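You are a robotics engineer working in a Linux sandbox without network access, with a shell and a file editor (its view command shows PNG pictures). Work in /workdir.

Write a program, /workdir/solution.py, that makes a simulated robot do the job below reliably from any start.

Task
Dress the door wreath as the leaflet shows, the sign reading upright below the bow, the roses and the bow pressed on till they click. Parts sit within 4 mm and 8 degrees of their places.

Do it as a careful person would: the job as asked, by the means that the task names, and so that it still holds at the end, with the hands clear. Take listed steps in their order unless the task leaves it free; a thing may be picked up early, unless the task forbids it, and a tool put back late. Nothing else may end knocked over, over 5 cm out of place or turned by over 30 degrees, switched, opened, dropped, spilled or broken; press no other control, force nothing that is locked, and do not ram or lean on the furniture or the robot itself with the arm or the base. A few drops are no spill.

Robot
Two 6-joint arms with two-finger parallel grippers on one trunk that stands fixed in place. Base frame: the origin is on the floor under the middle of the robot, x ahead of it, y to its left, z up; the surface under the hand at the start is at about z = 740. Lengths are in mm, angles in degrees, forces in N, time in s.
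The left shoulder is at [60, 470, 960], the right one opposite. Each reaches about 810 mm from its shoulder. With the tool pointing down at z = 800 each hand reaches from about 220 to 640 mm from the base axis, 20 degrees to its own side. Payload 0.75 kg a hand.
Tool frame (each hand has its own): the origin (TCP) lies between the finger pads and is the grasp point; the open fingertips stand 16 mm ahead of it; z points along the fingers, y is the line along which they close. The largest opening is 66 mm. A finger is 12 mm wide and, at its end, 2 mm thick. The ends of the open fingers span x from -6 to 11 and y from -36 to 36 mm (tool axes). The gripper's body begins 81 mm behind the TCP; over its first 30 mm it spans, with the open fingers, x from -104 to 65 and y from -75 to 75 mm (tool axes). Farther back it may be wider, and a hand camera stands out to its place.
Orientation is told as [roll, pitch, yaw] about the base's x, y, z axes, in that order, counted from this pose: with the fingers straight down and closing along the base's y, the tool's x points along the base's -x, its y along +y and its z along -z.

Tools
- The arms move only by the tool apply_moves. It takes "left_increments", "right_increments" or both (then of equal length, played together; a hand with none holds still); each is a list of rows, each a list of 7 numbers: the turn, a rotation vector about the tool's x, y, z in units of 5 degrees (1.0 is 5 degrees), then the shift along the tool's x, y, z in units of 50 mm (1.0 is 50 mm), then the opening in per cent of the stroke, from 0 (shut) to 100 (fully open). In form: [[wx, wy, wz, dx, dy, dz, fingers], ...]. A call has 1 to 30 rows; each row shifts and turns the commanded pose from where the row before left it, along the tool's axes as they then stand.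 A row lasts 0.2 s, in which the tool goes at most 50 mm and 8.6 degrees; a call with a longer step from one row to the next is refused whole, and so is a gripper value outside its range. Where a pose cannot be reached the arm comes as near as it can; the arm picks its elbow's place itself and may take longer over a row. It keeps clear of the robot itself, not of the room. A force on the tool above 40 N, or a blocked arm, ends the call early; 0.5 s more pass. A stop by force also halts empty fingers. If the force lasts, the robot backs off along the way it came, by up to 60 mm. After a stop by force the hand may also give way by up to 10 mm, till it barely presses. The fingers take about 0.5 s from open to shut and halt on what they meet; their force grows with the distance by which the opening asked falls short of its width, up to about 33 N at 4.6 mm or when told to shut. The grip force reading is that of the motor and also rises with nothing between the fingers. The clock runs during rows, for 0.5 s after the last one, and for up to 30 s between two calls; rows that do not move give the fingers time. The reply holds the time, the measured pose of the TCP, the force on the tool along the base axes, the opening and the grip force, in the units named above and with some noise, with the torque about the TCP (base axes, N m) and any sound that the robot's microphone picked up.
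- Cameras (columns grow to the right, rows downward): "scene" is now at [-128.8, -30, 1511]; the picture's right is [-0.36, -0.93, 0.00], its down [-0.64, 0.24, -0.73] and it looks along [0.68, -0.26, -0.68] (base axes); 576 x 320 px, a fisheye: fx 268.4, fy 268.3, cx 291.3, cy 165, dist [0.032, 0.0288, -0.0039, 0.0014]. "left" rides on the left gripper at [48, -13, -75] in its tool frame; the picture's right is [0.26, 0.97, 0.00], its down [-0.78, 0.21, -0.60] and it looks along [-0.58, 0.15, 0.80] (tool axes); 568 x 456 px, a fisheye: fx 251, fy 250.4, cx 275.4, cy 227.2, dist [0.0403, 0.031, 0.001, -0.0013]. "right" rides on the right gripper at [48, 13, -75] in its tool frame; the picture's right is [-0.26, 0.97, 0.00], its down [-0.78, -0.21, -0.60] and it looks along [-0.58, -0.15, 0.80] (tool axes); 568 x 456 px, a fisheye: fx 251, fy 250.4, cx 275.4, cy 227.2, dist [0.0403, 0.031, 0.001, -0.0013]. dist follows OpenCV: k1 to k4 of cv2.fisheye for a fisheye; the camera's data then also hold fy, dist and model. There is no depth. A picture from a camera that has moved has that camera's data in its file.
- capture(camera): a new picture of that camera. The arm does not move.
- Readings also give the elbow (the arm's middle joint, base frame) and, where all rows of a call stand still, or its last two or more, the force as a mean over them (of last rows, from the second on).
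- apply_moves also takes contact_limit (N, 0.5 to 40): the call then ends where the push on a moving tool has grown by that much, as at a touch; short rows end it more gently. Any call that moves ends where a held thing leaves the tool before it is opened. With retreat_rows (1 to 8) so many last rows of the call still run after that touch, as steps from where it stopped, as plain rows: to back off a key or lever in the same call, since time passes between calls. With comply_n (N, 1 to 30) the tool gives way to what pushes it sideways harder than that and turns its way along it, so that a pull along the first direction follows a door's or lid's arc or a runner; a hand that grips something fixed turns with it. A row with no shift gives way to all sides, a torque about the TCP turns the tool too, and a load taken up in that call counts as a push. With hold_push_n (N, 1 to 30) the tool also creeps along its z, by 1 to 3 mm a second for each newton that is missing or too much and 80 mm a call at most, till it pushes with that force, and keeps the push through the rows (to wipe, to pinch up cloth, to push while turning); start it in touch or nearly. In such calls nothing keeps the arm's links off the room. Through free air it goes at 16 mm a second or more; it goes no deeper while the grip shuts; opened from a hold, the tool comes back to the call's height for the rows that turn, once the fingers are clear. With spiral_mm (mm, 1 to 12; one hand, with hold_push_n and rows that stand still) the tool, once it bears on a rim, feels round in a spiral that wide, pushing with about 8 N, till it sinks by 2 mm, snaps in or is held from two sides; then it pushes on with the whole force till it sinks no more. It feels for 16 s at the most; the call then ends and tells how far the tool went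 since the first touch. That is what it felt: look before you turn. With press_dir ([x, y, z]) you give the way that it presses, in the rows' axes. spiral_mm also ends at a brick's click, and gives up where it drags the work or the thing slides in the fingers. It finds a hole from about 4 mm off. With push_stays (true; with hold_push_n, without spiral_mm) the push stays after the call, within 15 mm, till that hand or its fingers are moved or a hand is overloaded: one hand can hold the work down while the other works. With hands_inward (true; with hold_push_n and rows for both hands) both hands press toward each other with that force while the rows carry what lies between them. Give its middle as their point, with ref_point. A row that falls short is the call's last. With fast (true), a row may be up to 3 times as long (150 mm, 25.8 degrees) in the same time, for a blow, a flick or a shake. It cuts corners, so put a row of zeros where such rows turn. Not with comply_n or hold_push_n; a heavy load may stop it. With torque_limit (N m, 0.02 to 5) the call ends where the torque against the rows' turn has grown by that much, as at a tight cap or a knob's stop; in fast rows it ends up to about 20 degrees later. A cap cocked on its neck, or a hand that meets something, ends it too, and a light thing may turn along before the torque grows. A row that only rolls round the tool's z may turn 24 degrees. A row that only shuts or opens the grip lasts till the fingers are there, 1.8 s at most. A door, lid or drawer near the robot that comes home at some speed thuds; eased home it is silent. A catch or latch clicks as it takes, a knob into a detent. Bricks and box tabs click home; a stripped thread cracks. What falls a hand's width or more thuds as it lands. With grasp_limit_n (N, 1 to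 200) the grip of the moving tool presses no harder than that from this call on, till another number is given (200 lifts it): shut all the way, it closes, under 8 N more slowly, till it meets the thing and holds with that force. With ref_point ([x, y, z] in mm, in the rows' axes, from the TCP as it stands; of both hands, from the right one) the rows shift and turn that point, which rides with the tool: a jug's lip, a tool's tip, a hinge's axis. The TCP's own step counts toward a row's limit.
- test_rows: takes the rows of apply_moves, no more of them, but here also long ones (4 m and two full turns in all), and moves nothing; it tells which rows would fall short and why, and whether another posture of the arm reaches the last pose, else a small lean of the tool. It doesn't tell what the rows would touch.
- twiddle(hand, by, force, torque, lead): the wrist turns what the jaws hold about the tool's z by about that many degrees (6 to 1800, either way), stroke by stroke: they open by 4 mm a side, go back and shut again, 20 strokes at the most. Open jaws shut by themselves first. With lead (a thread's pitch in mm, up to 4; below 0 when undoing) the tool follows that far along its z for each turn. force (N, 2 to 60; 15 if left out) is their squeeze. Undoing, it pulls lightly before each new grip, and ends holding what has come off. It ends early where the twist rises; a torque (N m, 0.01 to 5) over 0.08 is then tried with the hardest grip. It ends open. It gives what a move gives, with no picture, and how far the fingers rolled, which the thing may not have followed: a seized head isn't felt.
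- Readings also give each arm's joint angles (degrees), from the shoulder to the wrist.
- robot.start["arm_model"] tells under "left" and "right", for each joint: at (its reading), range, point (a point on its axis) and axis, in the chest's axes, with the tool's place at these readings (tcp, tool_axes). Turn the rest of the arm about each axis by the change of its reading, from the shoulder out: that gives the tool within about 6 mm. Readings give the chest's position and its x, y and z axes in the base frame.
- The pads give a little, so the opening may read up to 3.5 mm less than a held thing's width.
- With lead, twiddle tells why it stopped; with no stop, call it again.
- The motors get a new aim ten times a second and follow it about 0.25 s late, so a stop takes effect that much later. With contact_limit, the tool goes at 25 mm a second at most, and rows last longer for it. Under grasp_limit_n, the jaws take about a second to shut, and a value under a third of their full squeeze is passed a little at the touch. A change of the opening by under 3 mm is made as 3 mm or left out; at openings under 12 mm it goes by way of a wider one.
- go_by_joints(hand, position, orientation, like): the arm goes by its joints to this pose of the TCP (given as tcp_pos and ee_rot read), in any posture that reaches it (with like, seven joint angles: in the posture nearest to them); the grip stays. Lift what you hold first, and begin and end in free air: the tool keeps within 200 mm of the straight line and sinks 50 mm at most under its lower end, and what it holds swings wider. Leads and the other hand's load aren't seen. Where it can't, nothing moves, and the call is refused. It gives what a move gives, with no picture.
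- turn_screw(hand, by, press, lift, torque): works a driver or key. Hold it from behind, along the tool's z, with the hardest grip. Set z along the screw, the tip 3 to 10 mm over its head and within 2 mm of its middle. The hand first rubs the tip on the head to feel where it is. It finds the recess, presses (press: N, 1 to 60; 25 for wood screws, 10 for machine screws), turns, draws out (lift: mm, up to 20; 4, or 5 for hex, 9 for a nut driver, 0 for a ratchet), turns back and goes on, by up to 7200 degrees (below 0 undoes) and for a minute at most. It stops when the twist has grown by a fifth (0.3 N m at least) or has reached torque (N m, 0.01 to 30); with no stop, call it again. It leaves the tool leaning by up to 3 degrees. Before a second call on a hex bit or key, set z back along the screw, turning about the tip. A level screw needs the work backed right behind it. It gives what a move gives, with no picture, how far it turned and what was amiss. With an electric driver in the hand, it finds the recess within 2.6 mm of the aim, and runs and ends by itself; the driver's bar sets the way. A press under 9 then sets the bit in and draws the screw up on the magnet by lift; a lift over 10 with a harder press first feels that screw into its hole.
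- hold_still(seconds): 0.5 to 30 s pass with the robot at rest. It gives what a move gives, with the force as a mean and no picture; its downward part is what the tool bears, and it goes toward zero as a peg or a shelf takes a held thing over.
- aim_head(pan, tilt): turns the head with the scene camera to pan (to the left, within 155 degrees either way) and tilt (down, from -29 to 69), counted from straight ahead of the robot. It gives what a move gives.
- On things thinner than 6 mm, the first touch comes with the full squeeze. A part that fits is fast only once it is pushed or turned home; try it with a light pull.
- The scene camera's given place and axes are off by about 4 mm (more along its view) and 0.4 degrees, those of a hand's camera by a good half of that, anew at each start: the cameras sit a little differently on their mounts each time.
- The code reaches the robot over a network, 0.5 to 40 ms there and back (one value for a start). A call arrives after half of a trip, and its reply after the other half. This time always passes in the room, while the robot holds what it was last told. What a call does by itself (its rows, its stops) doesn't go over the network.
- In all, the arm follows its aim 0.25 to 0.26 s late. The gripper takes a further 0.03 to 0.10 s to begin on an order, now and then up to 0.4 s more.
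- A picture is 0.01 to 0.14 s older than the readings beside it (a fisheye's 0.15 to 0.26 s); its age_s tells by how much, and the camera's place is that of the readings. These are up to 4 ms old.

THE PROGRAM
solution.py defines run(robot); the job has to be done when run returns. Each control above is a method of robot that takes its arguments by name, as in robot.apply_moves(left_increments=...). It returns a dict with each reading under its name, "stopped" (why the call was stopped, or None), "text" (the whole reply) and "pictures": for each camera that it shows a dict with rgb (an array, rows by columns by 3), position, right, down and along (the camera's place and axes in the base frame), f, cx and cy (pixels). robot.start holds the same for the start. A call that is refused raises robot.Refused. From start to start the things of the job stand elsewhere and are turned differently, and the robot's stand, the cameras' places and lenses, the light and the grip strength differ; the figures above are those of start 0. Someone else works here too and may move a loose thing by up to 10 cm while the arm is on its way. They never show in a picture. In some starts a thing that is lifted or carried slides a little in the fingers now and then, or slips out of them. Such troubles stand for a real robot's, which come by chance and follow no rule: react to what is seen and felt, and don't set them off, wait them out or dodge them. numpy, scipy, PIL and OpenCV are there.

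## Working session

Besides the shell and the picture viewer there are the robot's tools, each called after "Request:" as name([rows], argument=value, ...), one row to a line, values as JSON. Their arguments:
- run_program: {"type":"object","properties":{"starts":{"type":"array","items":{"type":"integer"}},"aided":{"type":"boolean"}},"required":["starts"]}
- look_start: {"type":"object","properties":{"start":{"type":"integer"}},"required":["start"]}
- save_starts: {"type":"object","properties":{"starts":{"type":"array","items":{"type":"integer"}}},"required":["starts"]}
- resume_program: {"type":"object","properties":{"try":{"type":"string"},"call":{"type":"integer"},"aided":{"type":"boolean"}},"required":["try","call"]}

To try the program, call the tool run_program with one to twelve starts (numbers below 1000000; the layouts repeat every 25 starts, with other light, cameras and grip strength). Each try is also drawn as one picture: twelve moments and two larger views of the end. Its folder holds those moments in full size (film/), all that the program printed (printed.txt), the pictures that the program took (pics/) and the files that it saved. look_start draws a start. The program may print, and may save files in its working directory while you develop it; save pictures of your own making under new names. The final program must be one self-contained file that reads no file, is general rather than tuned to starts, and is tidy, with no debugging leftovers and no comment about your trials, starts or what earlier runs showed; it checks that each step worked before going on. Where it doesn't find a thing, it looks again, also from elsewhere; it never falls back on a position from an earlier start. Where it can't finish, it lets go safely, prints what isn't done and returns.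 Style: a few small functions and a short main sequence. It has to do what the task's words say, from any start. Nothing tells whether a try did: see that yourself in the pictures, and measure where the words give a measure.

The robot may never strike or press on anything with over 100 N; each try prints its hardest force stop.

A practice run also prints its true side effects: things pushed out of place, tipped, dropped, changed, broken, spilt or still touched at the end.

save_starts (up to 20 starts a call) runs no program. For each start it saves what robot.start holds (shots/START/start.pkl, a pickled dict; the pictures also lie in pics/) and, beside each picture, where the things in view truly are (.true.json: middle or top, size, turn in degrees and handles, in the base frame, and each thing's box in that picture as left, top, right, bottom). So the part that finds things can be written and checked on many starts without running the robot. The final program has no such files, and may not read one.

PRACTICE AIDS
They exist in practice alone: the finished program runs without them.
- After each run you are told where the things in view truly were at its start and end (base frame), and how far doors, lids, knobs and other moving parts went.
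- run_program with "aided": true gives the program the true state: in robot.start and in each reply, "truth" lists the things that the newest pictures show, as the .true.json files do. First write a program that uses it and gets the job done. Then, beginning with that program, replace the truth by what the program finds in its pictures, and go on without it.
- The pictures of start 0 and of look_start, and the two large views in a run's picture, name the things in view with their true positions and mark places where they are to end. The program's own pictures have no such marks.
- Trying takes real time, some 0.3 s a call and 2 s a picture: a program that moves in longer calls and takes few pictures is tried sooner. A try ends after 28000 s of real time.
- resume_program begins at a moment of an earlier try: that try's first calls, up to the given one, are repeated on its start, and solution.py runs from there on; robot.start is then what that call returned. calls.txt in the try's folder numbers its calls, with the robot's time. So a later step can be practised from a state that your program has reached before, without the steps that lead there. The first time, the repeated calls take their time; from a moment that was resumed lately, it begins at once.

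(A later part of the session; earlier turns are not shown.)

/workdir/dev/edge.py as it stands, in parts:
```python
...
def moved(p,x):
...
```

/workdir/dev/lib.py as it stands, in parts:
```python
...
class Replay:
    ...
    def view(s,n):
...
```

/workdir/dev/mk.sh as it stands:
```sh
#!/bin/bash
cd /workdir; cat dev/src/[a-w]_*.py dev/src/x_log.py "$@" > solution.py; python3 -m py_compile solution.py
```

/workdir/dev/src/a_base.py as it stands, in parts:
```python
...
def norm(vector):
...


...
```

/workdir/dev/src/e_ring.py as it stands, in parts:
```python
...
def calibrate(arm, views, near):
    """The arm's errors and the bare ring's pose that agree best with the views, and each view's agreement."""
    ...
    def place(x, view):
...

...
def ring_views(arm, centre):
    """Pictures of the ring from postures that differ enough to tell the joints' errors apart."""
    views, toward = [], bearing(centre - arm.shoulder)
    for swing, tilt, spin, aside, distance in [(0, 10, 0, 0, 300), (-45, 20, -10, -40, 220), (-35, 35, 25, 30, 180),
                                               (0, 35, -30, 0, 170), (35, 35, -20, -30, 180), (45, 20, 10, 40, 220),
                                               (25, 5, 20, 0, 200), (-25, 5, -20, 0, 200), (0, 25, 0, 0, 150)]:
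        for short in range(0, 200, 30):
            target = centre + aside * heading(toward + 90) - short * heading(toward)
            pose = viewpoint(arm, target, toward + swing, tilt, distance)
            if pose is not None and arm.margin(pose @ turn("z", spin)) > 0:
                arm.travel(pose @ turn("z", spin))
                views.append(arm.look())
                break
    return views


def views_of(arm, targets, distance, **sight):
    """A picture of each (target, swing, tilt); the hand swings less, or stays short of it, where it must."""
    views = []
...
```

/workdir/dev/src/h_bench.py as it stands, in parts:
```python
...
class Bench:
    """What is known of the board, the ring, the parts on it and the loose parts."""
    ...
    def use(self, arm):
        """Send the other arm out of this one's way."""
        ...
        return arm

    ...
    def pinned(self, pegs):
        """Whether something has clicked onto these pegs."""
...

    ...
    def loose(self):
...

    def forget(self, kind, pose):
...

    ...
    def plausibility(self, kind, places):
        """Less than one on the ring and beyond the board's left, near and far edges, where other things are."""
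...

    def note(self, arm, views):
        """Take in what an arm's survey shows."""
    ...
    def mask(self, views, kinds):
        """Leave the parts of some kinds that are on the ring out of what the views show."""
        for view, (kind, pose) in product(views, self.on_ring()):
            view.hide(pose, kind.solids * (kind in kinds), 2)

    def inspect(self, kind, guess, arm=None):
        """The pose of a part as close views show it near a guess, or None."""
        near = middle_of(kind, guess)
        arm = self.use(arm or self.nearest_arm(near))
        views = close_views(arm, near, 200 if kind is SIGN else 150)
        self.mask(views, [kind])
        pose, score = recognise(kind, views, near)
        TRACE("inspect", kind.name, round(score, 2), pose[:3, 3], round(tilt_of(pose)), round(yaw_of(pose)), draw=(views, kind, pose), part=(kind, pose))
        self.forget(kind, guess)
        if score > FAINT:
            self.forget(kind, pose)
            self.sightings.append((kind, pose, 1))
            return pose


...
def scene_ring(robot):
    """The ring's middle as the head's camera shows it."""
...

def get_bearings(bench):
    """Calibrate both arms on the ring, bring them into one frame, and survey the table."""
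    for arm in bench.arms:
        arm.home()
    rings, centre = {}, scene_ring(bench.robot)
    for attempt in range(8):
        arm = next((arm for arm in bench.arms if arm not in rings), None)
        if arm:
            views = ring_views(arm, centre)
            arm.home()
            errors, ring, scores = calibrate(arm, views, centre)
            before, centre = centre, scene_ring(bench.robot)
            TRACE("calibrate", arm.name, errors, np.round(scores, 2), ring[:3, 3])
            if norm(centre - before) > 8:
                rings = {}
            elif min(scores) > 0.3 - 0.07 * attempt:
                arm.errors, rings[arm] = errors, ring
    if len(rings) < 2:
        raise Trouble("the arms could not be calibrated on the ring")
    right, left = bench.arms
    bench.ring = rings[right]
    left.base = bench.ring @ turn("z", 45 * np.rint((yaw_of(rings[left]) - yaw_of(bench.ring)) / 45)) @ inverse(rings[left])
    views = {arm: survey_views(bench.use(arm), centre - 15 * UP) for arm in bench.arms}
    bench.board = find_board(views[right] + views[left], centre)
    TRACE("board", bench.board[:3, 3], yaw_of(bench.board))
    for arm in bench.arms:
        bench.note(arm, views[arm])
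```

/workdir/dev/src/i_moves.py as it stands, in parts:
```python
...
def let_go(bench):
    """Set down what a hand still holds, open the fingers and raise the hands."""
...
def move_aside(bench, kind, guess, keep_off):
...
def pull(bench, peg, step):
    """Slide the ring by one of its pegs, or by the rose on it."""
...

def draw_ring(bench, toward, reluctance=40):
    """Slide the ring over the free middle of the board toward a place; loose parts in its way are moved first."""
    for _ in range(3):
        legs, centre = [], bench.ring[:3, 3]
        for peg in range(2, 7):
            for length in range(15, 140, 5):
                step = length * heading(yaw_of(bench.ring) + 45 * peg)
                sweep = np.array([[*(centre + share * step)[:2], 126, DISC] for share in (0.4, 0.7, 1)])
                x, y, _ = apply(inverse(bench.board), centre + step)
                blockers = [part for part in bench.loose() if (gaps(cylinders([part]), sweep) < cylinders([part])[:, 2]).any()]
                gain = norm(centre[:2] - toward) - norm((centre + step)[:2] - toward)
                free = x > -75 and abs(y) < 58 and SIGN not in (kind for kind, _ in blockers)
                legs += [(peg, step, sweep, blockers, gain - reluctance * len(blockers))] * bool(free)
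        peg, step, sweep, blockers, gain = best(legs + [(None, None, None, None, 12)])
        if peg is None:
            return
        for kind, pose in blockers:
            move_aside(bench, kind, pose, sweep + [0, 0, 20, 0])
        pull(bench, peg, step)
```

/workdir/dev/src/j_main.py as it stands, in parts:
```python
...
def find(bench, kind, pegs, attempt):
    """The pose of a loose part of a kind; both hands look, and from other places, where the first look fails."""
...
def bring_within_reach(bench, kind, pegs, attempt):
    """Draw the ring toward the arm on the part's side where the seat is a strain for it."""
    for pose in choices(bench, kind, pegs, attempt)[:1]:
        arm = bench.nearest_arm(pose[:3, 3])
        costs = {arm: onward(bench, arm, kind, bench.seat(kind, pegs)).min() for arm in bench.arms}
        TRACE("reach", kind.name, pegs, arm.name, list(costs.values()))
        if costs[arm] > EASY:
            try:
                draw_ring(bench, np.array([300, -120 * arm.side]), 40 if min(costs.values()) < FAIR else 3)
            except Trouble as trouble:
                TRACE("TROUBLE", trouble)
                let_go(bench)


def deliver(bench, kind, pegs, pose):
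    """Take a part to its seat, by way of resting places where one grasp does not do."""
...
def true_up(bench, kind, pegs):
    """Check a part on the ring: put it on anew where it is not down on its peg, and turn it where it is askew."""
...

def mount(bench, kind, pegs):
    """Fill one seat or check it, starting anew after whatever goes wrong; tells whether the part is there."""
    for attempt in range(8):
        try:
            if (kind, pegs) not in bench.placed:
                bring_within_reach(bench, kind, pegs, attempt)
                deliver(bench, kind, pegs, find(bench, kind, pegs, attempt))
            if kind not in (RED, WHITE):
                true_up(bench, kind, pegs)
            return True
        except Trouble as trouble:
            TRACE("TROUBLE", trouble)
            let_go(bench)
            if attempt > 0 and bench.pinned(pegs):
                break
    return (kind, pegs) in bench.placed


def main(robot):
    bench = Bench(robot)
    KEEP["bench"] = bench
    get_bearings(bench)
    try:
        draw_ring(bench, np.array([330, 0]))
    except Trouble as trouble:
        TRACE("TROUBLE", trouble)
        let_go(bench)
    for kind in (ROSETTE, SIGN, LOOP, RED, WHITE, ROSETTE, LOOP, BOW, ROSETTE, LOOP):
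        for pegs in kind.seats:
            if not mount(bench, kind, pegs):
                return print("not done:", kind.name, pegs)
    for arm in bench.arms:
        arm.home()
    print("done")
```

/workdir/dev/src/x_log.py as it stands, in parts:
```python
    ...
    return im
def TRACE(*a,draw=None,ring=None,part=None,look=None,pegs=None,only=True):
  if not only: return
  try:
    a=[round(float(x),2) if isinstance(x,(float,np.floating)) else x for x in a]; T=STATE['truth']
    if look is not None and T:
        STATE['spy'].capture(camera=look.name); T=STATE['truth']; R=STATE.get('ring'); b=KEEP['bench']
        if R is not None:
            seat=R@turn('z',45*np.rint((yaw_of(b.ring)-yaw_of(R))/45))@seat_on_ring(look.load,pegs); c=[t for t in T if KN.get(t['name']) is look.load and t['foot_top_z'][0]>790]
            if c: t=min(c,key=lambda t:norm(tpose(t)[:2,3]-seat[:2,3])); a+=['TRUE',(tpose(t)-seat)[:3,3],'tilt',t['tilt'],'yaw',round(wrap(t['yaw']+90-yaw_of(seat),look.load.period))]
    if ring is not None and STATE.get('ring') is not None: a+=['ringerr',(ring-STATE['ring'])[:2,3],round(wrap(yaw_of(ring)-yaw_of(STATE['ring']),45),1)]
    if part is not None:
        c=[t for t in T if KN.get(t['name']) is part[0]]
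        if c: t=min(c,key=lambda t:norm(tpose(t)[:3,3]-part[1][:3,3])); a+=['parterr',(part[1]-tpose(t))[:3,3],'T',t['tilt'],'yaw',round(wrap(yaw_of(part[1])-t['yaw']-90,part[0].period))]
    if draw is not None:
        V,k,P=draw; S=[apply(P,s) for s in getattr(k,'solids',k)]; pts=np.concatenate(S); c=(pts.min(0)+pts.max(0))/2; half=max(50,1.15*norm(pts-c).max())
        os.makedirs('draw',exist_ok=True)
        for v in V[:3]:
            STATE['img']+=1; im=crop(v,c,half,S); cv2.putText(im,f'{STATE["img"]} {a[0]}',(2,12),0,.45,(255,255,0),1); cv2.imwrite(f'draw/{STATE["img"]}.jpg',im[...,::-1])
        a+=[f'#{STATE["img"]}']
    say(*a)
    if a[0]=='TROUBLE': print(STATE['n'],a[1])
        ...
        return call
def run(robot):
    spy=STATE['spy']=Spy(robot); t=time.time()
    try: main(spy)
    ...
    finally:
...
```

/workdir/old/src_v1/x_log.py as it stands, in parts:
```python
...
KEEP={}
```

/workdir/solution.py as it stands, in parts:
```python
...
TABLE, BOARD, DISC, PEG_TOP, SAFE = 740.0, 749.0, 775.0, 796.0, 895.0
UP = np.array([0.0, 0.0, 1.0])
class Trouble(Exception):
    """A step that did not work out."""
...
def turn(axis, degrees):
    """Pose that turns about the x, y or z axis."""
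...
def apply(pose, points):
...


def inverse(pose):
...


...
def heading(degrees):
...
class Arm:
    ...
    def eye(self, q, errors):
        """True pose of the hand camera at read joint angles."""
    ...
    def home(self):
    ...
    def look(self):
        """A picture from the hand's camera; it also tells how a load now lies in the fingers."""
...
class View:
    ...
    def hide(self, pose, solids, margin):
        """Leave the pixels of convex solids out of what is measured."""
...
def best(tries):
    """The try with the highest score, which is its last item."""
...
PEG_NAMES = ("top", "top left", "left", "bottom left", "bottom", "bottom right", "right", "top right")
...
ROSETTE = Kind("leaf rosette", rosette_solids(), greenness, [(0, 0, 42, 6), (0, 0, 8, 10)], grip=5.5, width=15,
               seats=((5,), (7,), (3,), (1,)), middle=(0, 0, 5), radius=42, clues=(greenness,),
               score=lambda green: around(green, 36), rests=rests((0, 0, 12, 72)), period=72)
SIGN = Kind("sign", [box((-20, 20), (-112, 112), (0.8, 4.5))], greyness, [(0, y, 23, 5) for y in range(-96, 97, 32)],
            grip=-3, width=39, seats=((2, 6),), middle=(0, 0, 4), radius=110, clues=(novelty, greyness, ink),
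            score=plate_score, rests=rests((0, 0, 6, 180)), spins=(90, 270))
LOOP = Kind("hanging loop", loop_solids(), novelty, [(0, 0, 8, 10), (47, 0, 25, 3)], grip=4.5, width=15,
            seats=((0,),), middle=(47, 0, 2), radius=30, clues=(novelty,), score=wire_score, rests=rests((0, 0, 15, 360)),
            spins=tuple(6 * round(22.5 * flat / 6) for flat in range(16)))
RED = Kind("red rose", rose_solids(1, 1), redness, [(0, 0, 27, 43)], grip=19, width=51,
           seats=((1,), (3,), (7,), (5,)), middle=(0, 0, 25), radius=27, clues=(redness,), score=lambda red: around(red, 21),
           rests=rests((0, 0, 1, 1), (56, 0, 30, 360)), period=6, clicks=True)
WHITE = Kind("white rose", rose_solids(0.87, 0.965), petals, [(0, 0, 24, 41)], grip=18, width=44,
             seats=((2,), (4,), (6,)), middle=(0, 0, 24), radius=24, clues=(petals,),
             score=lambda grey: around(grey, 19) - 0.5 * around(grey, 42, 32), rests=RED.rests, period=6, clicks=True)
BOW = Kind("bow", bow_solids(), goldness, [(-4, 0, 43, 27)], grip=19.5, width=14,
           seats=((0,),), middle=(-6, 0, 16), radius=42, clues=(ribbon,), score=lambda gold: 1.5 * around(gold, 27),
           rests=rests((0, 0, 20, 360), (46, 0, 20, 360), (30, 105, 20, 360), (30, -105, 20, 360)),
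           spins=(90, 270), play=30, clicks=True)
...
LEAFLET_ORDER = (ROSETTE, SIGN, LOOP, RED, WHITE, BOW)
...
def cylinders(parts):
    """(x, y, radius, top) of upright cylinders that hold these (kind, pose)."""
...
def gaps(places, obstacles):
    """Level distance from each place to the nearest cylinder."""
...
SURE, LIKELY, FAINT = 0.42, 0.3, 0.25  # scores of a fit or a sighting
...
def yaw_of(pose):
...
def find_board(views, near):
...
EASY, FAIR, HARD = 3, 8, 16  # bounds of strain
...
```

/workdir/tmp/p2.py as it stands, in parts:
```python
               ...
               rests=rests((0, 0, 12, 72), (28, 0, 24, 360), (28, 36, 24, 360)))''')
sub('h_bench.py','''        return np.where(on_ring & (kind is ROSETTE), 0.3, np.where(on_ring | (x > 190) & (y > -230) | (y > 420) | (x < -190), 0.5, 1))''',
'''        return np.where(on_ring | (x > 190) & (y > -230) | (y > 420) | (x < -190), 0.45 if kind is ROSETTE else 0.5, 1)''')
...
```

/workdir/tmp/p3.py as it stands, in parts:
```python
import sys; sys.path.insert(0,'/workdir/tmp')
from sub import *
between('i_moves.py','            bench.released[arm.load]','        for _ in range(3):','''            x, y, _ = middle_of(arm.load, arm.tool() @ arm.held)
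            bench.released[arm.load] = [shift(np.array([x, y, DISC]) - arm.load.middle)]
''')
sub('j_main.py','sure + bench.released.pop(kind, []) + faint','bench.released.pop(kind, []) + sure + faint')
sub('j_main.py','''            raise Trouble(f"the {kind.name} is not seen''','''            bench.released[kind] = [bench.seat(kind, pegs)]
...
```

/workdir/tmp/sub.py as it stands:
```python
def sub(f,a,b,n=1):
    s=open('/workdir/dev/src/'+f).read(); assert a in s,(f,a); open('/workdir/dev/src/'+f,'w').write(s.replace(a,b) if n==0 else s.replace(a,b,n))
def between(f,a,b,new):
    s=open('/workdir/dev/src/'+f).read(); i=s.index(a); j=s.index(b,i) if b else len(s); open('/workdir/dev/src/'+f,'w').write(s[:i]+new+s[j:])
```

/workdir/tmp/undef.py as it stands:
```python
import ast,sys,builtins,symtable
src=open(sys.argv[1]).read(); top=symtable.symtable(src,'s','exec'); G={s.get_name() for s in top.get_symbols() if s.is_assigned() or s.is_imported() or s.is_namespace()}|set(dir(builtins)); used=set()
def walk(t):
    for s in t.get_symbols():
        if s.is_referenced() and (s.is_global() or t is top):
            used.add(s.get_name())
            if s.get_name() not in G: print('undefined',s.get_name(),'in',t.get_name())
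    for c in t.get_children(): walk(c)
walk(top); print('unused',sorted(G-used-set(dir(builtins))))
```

```bash
cd /workdir; cat > tmp/insp.py <<'EOF'
import glob,re,sys,numpy as np
D={}
for d in sorted(sum([glob.glob(f'/workdir/runs/{int(r):03d}_start*') for r in sys.argv[1:]],[])):
    for l in open(d+'/notes.txt'):
        m=re.match(r'\[(\d+)\] (inspect|last look|check) (\w+) \w* ?([-\d.]+) .*parterr \[([^\]]*)\]',l)
        if m:
            e=np.linalg.norm(np.array(m[5].split(),float)[:2]); D.setdefault((m[2],m[3],e<18),[]).append(float(m[4]))
for k in sorted(D): v=np.sort(D[k]); print(k,len(v),v[:6] if k[2] else v[-6:],np.median(v))
EOF
python3 tmp/insp.py 25 27
```

```text
('check', 'bow', np.True_) 11 [0.44 0.45 0.45 0.45 0.46 0.46] 0.46
('check', 'hanging', np.False_) 2 [0.18 0.22] 0.2
('check', 'hanging', np.True_) 38 [0.31 0.33 0.37 0.37 0.37 0.38] 0.46
('check', 'leaf', np.False_) 4 [0.19 0.19 0.21 0.25] 0.2
('check', 'leaf', np.True_) 129 [0.41 0.42 0.42 0.43 0.43 0.43] 0.49
('check', 'red', np.True_) 48 [0.5  0.53 0.53 0.54 0.55 0.55] 0.59
('check', 'sign', np.True_) 12 [0.72 0.72 0.73 0.75 0.76 0.76] 0.76
('check', 'white', np.True_) 33 [0.32 0.33 0.34 0.34 0.34 0.35] 0.39
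('inspect', 'bow', np.True_) 27 [0.36 0.47 0.47 0.49 0.51 0.51] 0.54
('inspect', 'hanging', np.False_) 54 [0.22 0.23 0.23 0.23 0.23 0.24] 0.19
('inspect', 'hanging', np.True_) 14 [0.48 0.49 0.5  0.5  0.51 0.51] 0.515
('inspect', 'leaf', np.True_) 89 [0.34 0.42 0.46 0.47 0.48 0.48] 0.55
('inspect', 'red', np.False_) 3 [0.55 0.58 0.62] 0.58
('inspect', 'red', np.True_) 56 [0.53 0.59 0.59 0.6  0.6  0.6 ] 0.64
('inspect', 'sign', np.True_) 12 [0.6  0.67 0.72 0.72 0.72 0.73] 0.73
('inspect', 'white', np.False_) 12 [0.47 0.47 0.47 0.48 0.48 0.49] 0.46499999999999997
('inspect', 'white', np.True_) 66 [0.25 0.28 0.36 0.44 0.45 0.46] 0.54
('last look', 'bow', np.True_) 27 [0.37 0.41 0.43 0.43 0.43 0.43] 0.46
('last look', 'hanging', np.True_) 18 [0.32 0.39 0.4  0.41 0.44 0.44] 0.47
('last look', 'leaf', np.False_) 3 [0.07 0.07 0.09] 0.07
('last look', 'leaf', np.True_) 82 [0.34 0.45 0.45 0.48 0.49 0.49] 0.55
('last look', 'red', np.False_) 3 [0.51 0.53 0.56] 0.53
('last look', 'red', np.True_) 56 [0.44 0.47 0.47 0.47 0.48 0.49] 0.55
('last look', 'sign', np.True_) 12 [0.74 0.75 0.75 0.76 0.78 0.78] 0.785
('last look', 'white', np.True_) 65 [0.28 0.3  0.31 0.33 0.36 0.37] 0.47
```

```bash
cd /workdir; grep -E "inspect white rose 0\.[23]" runs/02[57]_start*/notes.txt | tr -s ' '| cut -c1-170; grep -E "inspect white" runs/02[57]_start*/notes.txt | tr -s ' '| cut -c1-170 | awk -F'parterr' '{split($2,a,/[][ ]+/); if (a[2]*a[2]+a[3]*a[3]>300) print}' | head -20
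```

```text
runs/027_start10/notes.txt:[2458] inspect white rose 0.36 [ 484.4 -186.6 755.5] 58 94 parterr [ -1.6 -16.6 24.5] T 57 yaw -2 #367
runs/027_start10/notes.txt:[2510] inspect white rose 0.28 [ 396.3 -333.5 755. ] 57 -16 parterr [-16.7 5.5 24. ] T 57 yaw 0 #373
runs/027_start15/notes.txt:[1302] inspect white rose 0.25 [410.7 140.3 786.6] 0 1 parterr [-4.3 6.3 -0.4] T 0 yaw -3 #194
runs/027_start10/notes.txt:[2510] inspect white rose 0.28 [ 396.3 -333.5 755. ] 57 -16 parterr [-16.7 5.5 24. ] T 57 yaw 0 #373
runs/027_start15/notes.txt:[1419] inspect white rose 0.47 [ 314.9 -251. 752.9] 62 -180 parterr [17.9 5. 31.9] T 61 yaw -3 #212
runs/027_start15/notes.txt:[1501] inspect white rose 0.47 [ 312.3 -240.5 742.9] 49 -158 parterr [15.3 15.5 21.9] T 61 yaw 1 #218
runs/027_start15/notes.txt:[1547] inspect white rose 0.18 [418.9 161.3 747.9] 58 -149 parterr [ 2.9 25.3 -39.1] T 0 yaw 3 #222
runs/027_start15/notes.txt:[1601] inspect white rose 0.48 [ 315.1 -245.7 751.7] 62 -175 parterr [18.1 10.3 30.7] T 61 yaw 2 #227
runs/027_start15/notes.txt:[1646] inspect white rose 0.19 [391.7 147.4 739.8] 0 -1 parterr [-24.3 11.4 -47.2] T 0 yaw 1 #231
runs/027_start15/notes.txt:[1700] inspect white rose 0.46 [ 315.1 -247.5 750. ] 60 -180 parterr [18.1 8.5 29. ] T 61 yaw -3 #236
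runs/027_start15/notes.txt:[1782] inspect white rose 0.47 [ 312.5 -241.3 743.1] 49 -157 parterr [15.5 14.7 22.1] T 61 yaw 2 #242
runs/027_start15/notes.txt:[1827] inspect white rose 0.18 [419.7 159.4 746.9] 57 -152 parterr [ 3.7 23.4 -40.1] T 0 yaw 0 #246
runs/027_start15/notes.txt:[1881] inspect white rose 0.49 [ 315. -249.3 752.2] 61 -179 parterr [18. 6.7 31.2] T 61 yaw -2 #251
runs/027_start15/notes.txt:[1925] inspect white rose 0.46 [ 312.5 -242.3 743.5] 49 -158 parterr [15.5 13.7 22.5] T 61 yaw 1 #255
runs/027_start15/notes.txt:[1971] inspect white rose 0.18 [405.6 151.9 754.3] 0 3 parterr [-10.4 15.9 -32.7] T 0 yaw -1 #259
runs/027_start15/notes.txt:[2025] inspect white rose 0.48 [ 314.8 -245.5 751.6] 61 -173 parterr [17.8 10.5 30.6] T 61 yaw -2 #264
```

```bash
cd /workdir; cat > tmp/p4.py <<'EOF'
import sys; sys.path.insert(0,'/workdir/tmp')
from sub import *
sub('h_bench.py','''            view.hide(pose, kind.solids * (kind in kinds), 2)''','''            view.hide(pose, kind.solids * (kind in kinds), 4)''')
sub('h_bench.py','''        if score > FAINT:
            self.forget(kind, pose)''','''        if score > (FAINT if self.plausibility(kind, pose[:3, 3]) == 1 else LIKELY):
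            self.forget(kind, pose)''')
sub('e_ring.py','''            views.append(arm.look())
    return views


def survey_views''','''            views.append(arm.look())
    if not views:
        raise Trouble(f"the {arm.name} hand cannot look there")
    return views


def survey_views''')
between('i_moves.py','def draw_ring',None,'''def best_pull(bench, toward, reluctance):
    """(peg, step, cylinders swept, loose parts in the way, gain) of the pull that brings the ring nearest to a place."""
    pulls, centre = [(None, None, None, [], 12)], bench.ring[:3, 3]
    for peg, length in product(range(2, 7), range(15, 140, 5)):
        step = length * heading(yaw_of(bench.ring) + 45 * peg)
        sweep = np.array([[*(centre + share * step)[:2], 126, DISC] for share in (0.4, 0.7, 1)])
        x, y, _ = apply(inverse(bench.board), centre + step)
        blockers = [part for part in bench.loose() if (gaps(cylinders([part]), sweep) < cylinders([part])[:, 2]).any()]
        if x > -75 and abs(y) < 58 and SIGN not in (kind for kind, _ in blockers):
            gain = norm(centre[:2] - toward) - norm((centre + step)[:2] - toward)
            pulls.append((peg, step, sweep, blockers, gain - reluctance * len(blockers)))
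    return best(pulls)


def draw_ring(bench, toward, reluctance=40):
    """Slide the ring over the free middle of the board toward a place; loose parts in its way are moved first."""
    for _ in range(3):
        peg, step, sweep, blockers, _ = best_pull(bench, toward, reluctance)
        if peg is None:
            return
        try:
            for kind, pose in blockers:
                move_aside(bench, kind, pose, sweep + [0, 0, 20, 0])
            pull(bench, peg, step)
        except Trouble as trouble:
            TRACE("TROUBLE", trouble)
            let_go(bench)


''')
sub('j_main.py','''            try:
                draw_ring(bench, np.array([300, -120 * arm.side]), 40 if min(costs.values()) < FAIR else 3)
            except Trouble as trouble:
                TRACE("TROUBLE", trouble)
                let_go(bench)
''','''            draw_ring(bench, (300, -120 * arm.side), 40 if min(costs.values()) < FAIR else 3)
''')
between('j_main.py','def mount',None,'''def mount(bench, kind, pegs):
    """Fill one seat or check it, starting anew after whatever goes wrong; what is still amiss then, or None."""
    for attempt in range(8):
        try:
            if (kind, pegs) not in bench.placed:
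                bring_within_reach(bench, kind, pegs, attempt)
                deliver(bench, kind, pegs, find(bench, kind, pegs, attempt))
            if kind not in (RED, WHITE):
                true_up(bench, kind, pegs)
            return None
        except Trouble as trouble:
            TRACE("TROUBLE", trouble)
            amiss = str(trouble)
            let_go(bench)
            if attempt > 0 and bench.pinned(pegs):
                break
    return amiss


def dress(bench, amiss):
    """Put the parts on in the leaflet's order; those that can still turn are checked again before and after the bow."""
    draw_ring(bench, (330, 0))
    for kind in (ROSETTE, SIGN, LOOP, RED, WHITE, ROSETTE, LOOP, BOW, ROSETTE, LOOP):
        for pegs in kind.seats:
            amiss[kind, pegs] = mount(bench, kind, pegs)
            if (kind, pegs) not in bench.placed:
                return


def run(robot):
    bench = Bench(robot)
    TRACE("bench", bench=bench)
    amiss = {(kind, pegs): "not put on" for kind in LEAFLET_ORDER for pegs in kind.seats}
    if any(get_bearings(bench) for _ in range(3)):
        dress(bench, amiss)
    for arm in bench.arms:
        with suppress(Trouble):
            arm.home()
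    for (kind, pegs), reason in amiss.items():
        if reason:
            print(f"Not done: the {kind.name} on the {PEG_NAMES[pegs[0]]} peg ({reason}).")
    if not any(amiss.values()):
        print("The wreath is dressed.")


''')
between('h_bench.py','def get_bearings',None,'''def calibrate_arms(bench):
    """Calibrate both arms on the ring and bring them into one frame; all is done anew where the ring has been moved."""
    rings, centre = {}, scene_ring(bench.robot)
    for attempt in range(8):
        arm = next(arm for arm in bench.arms if arm not in rings)
        arm.errors, arm.base = np.zeros(15), np.eye(4)
        views = ring_views(arm, centre)
        arm.home()
        errors, ring, scores = calibrate(arm, views, centre)
        before, centre = centre, scene_ring(bench.robot)
        TRACE("calibrate", arm.name, errors, np.round(scores, 2), ring[:3, 3])
        if norm(centre - before) > 8:
            rings = {}
        elif min(scores) > 0.3 - 0.07 * attempt:
            arm.errors, rings[arm] = errors, ring
        if len(rings) == 2:
            right, left = bench.arms
            pegs_apart = np.rint((yaw_of(rings[left]) - yaw_of(rings[right])) / 45)
            bench.ring, left.base = rings[right], rings[right] @ turn("z", 45 * pegs_apart) @ inverse(rings[left])
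            return
    raise Trouble("the arms could not be calibrated on the ring")


def get_bearings(bench):
    """Calibrate the arms and survey the table; tells whether that worked."""
    try:
        for arm in bench.arms:
            arm.home()
        calibrate_arms(bench)
        views = {arm: survey_views(bench.use(arm), bench.ring[:3, 3] - 15 * UP) for arm in bench.arms}
    except Trouble as trouble:
        print(f"Looking round failed: {trouble}.")
        return False
    bench.board = find_board(sum(views.values(), []), bench.ring[:3, 3])
    TRACE("board", bench.board[:3, 3], yaw_of(bench.board))
    for arm in bench.arms:
        bench.note(arm, views[arm])
    return True


''')
sub('x_log.py','look=None,pegs=None,only=True):\n','look=None,pegs=None,only=True,bench=None):\n  if bench: KEEP["bench"]=bench\n')
sub('x_log.py','def run(robot):','main=run\ndef run(robot):')
EOF
python3 tmp/p4.py; dev/mk.sh; python3 tmp/undef.py solution.py; python3 -c "import solution"
```

```text
unused []
```

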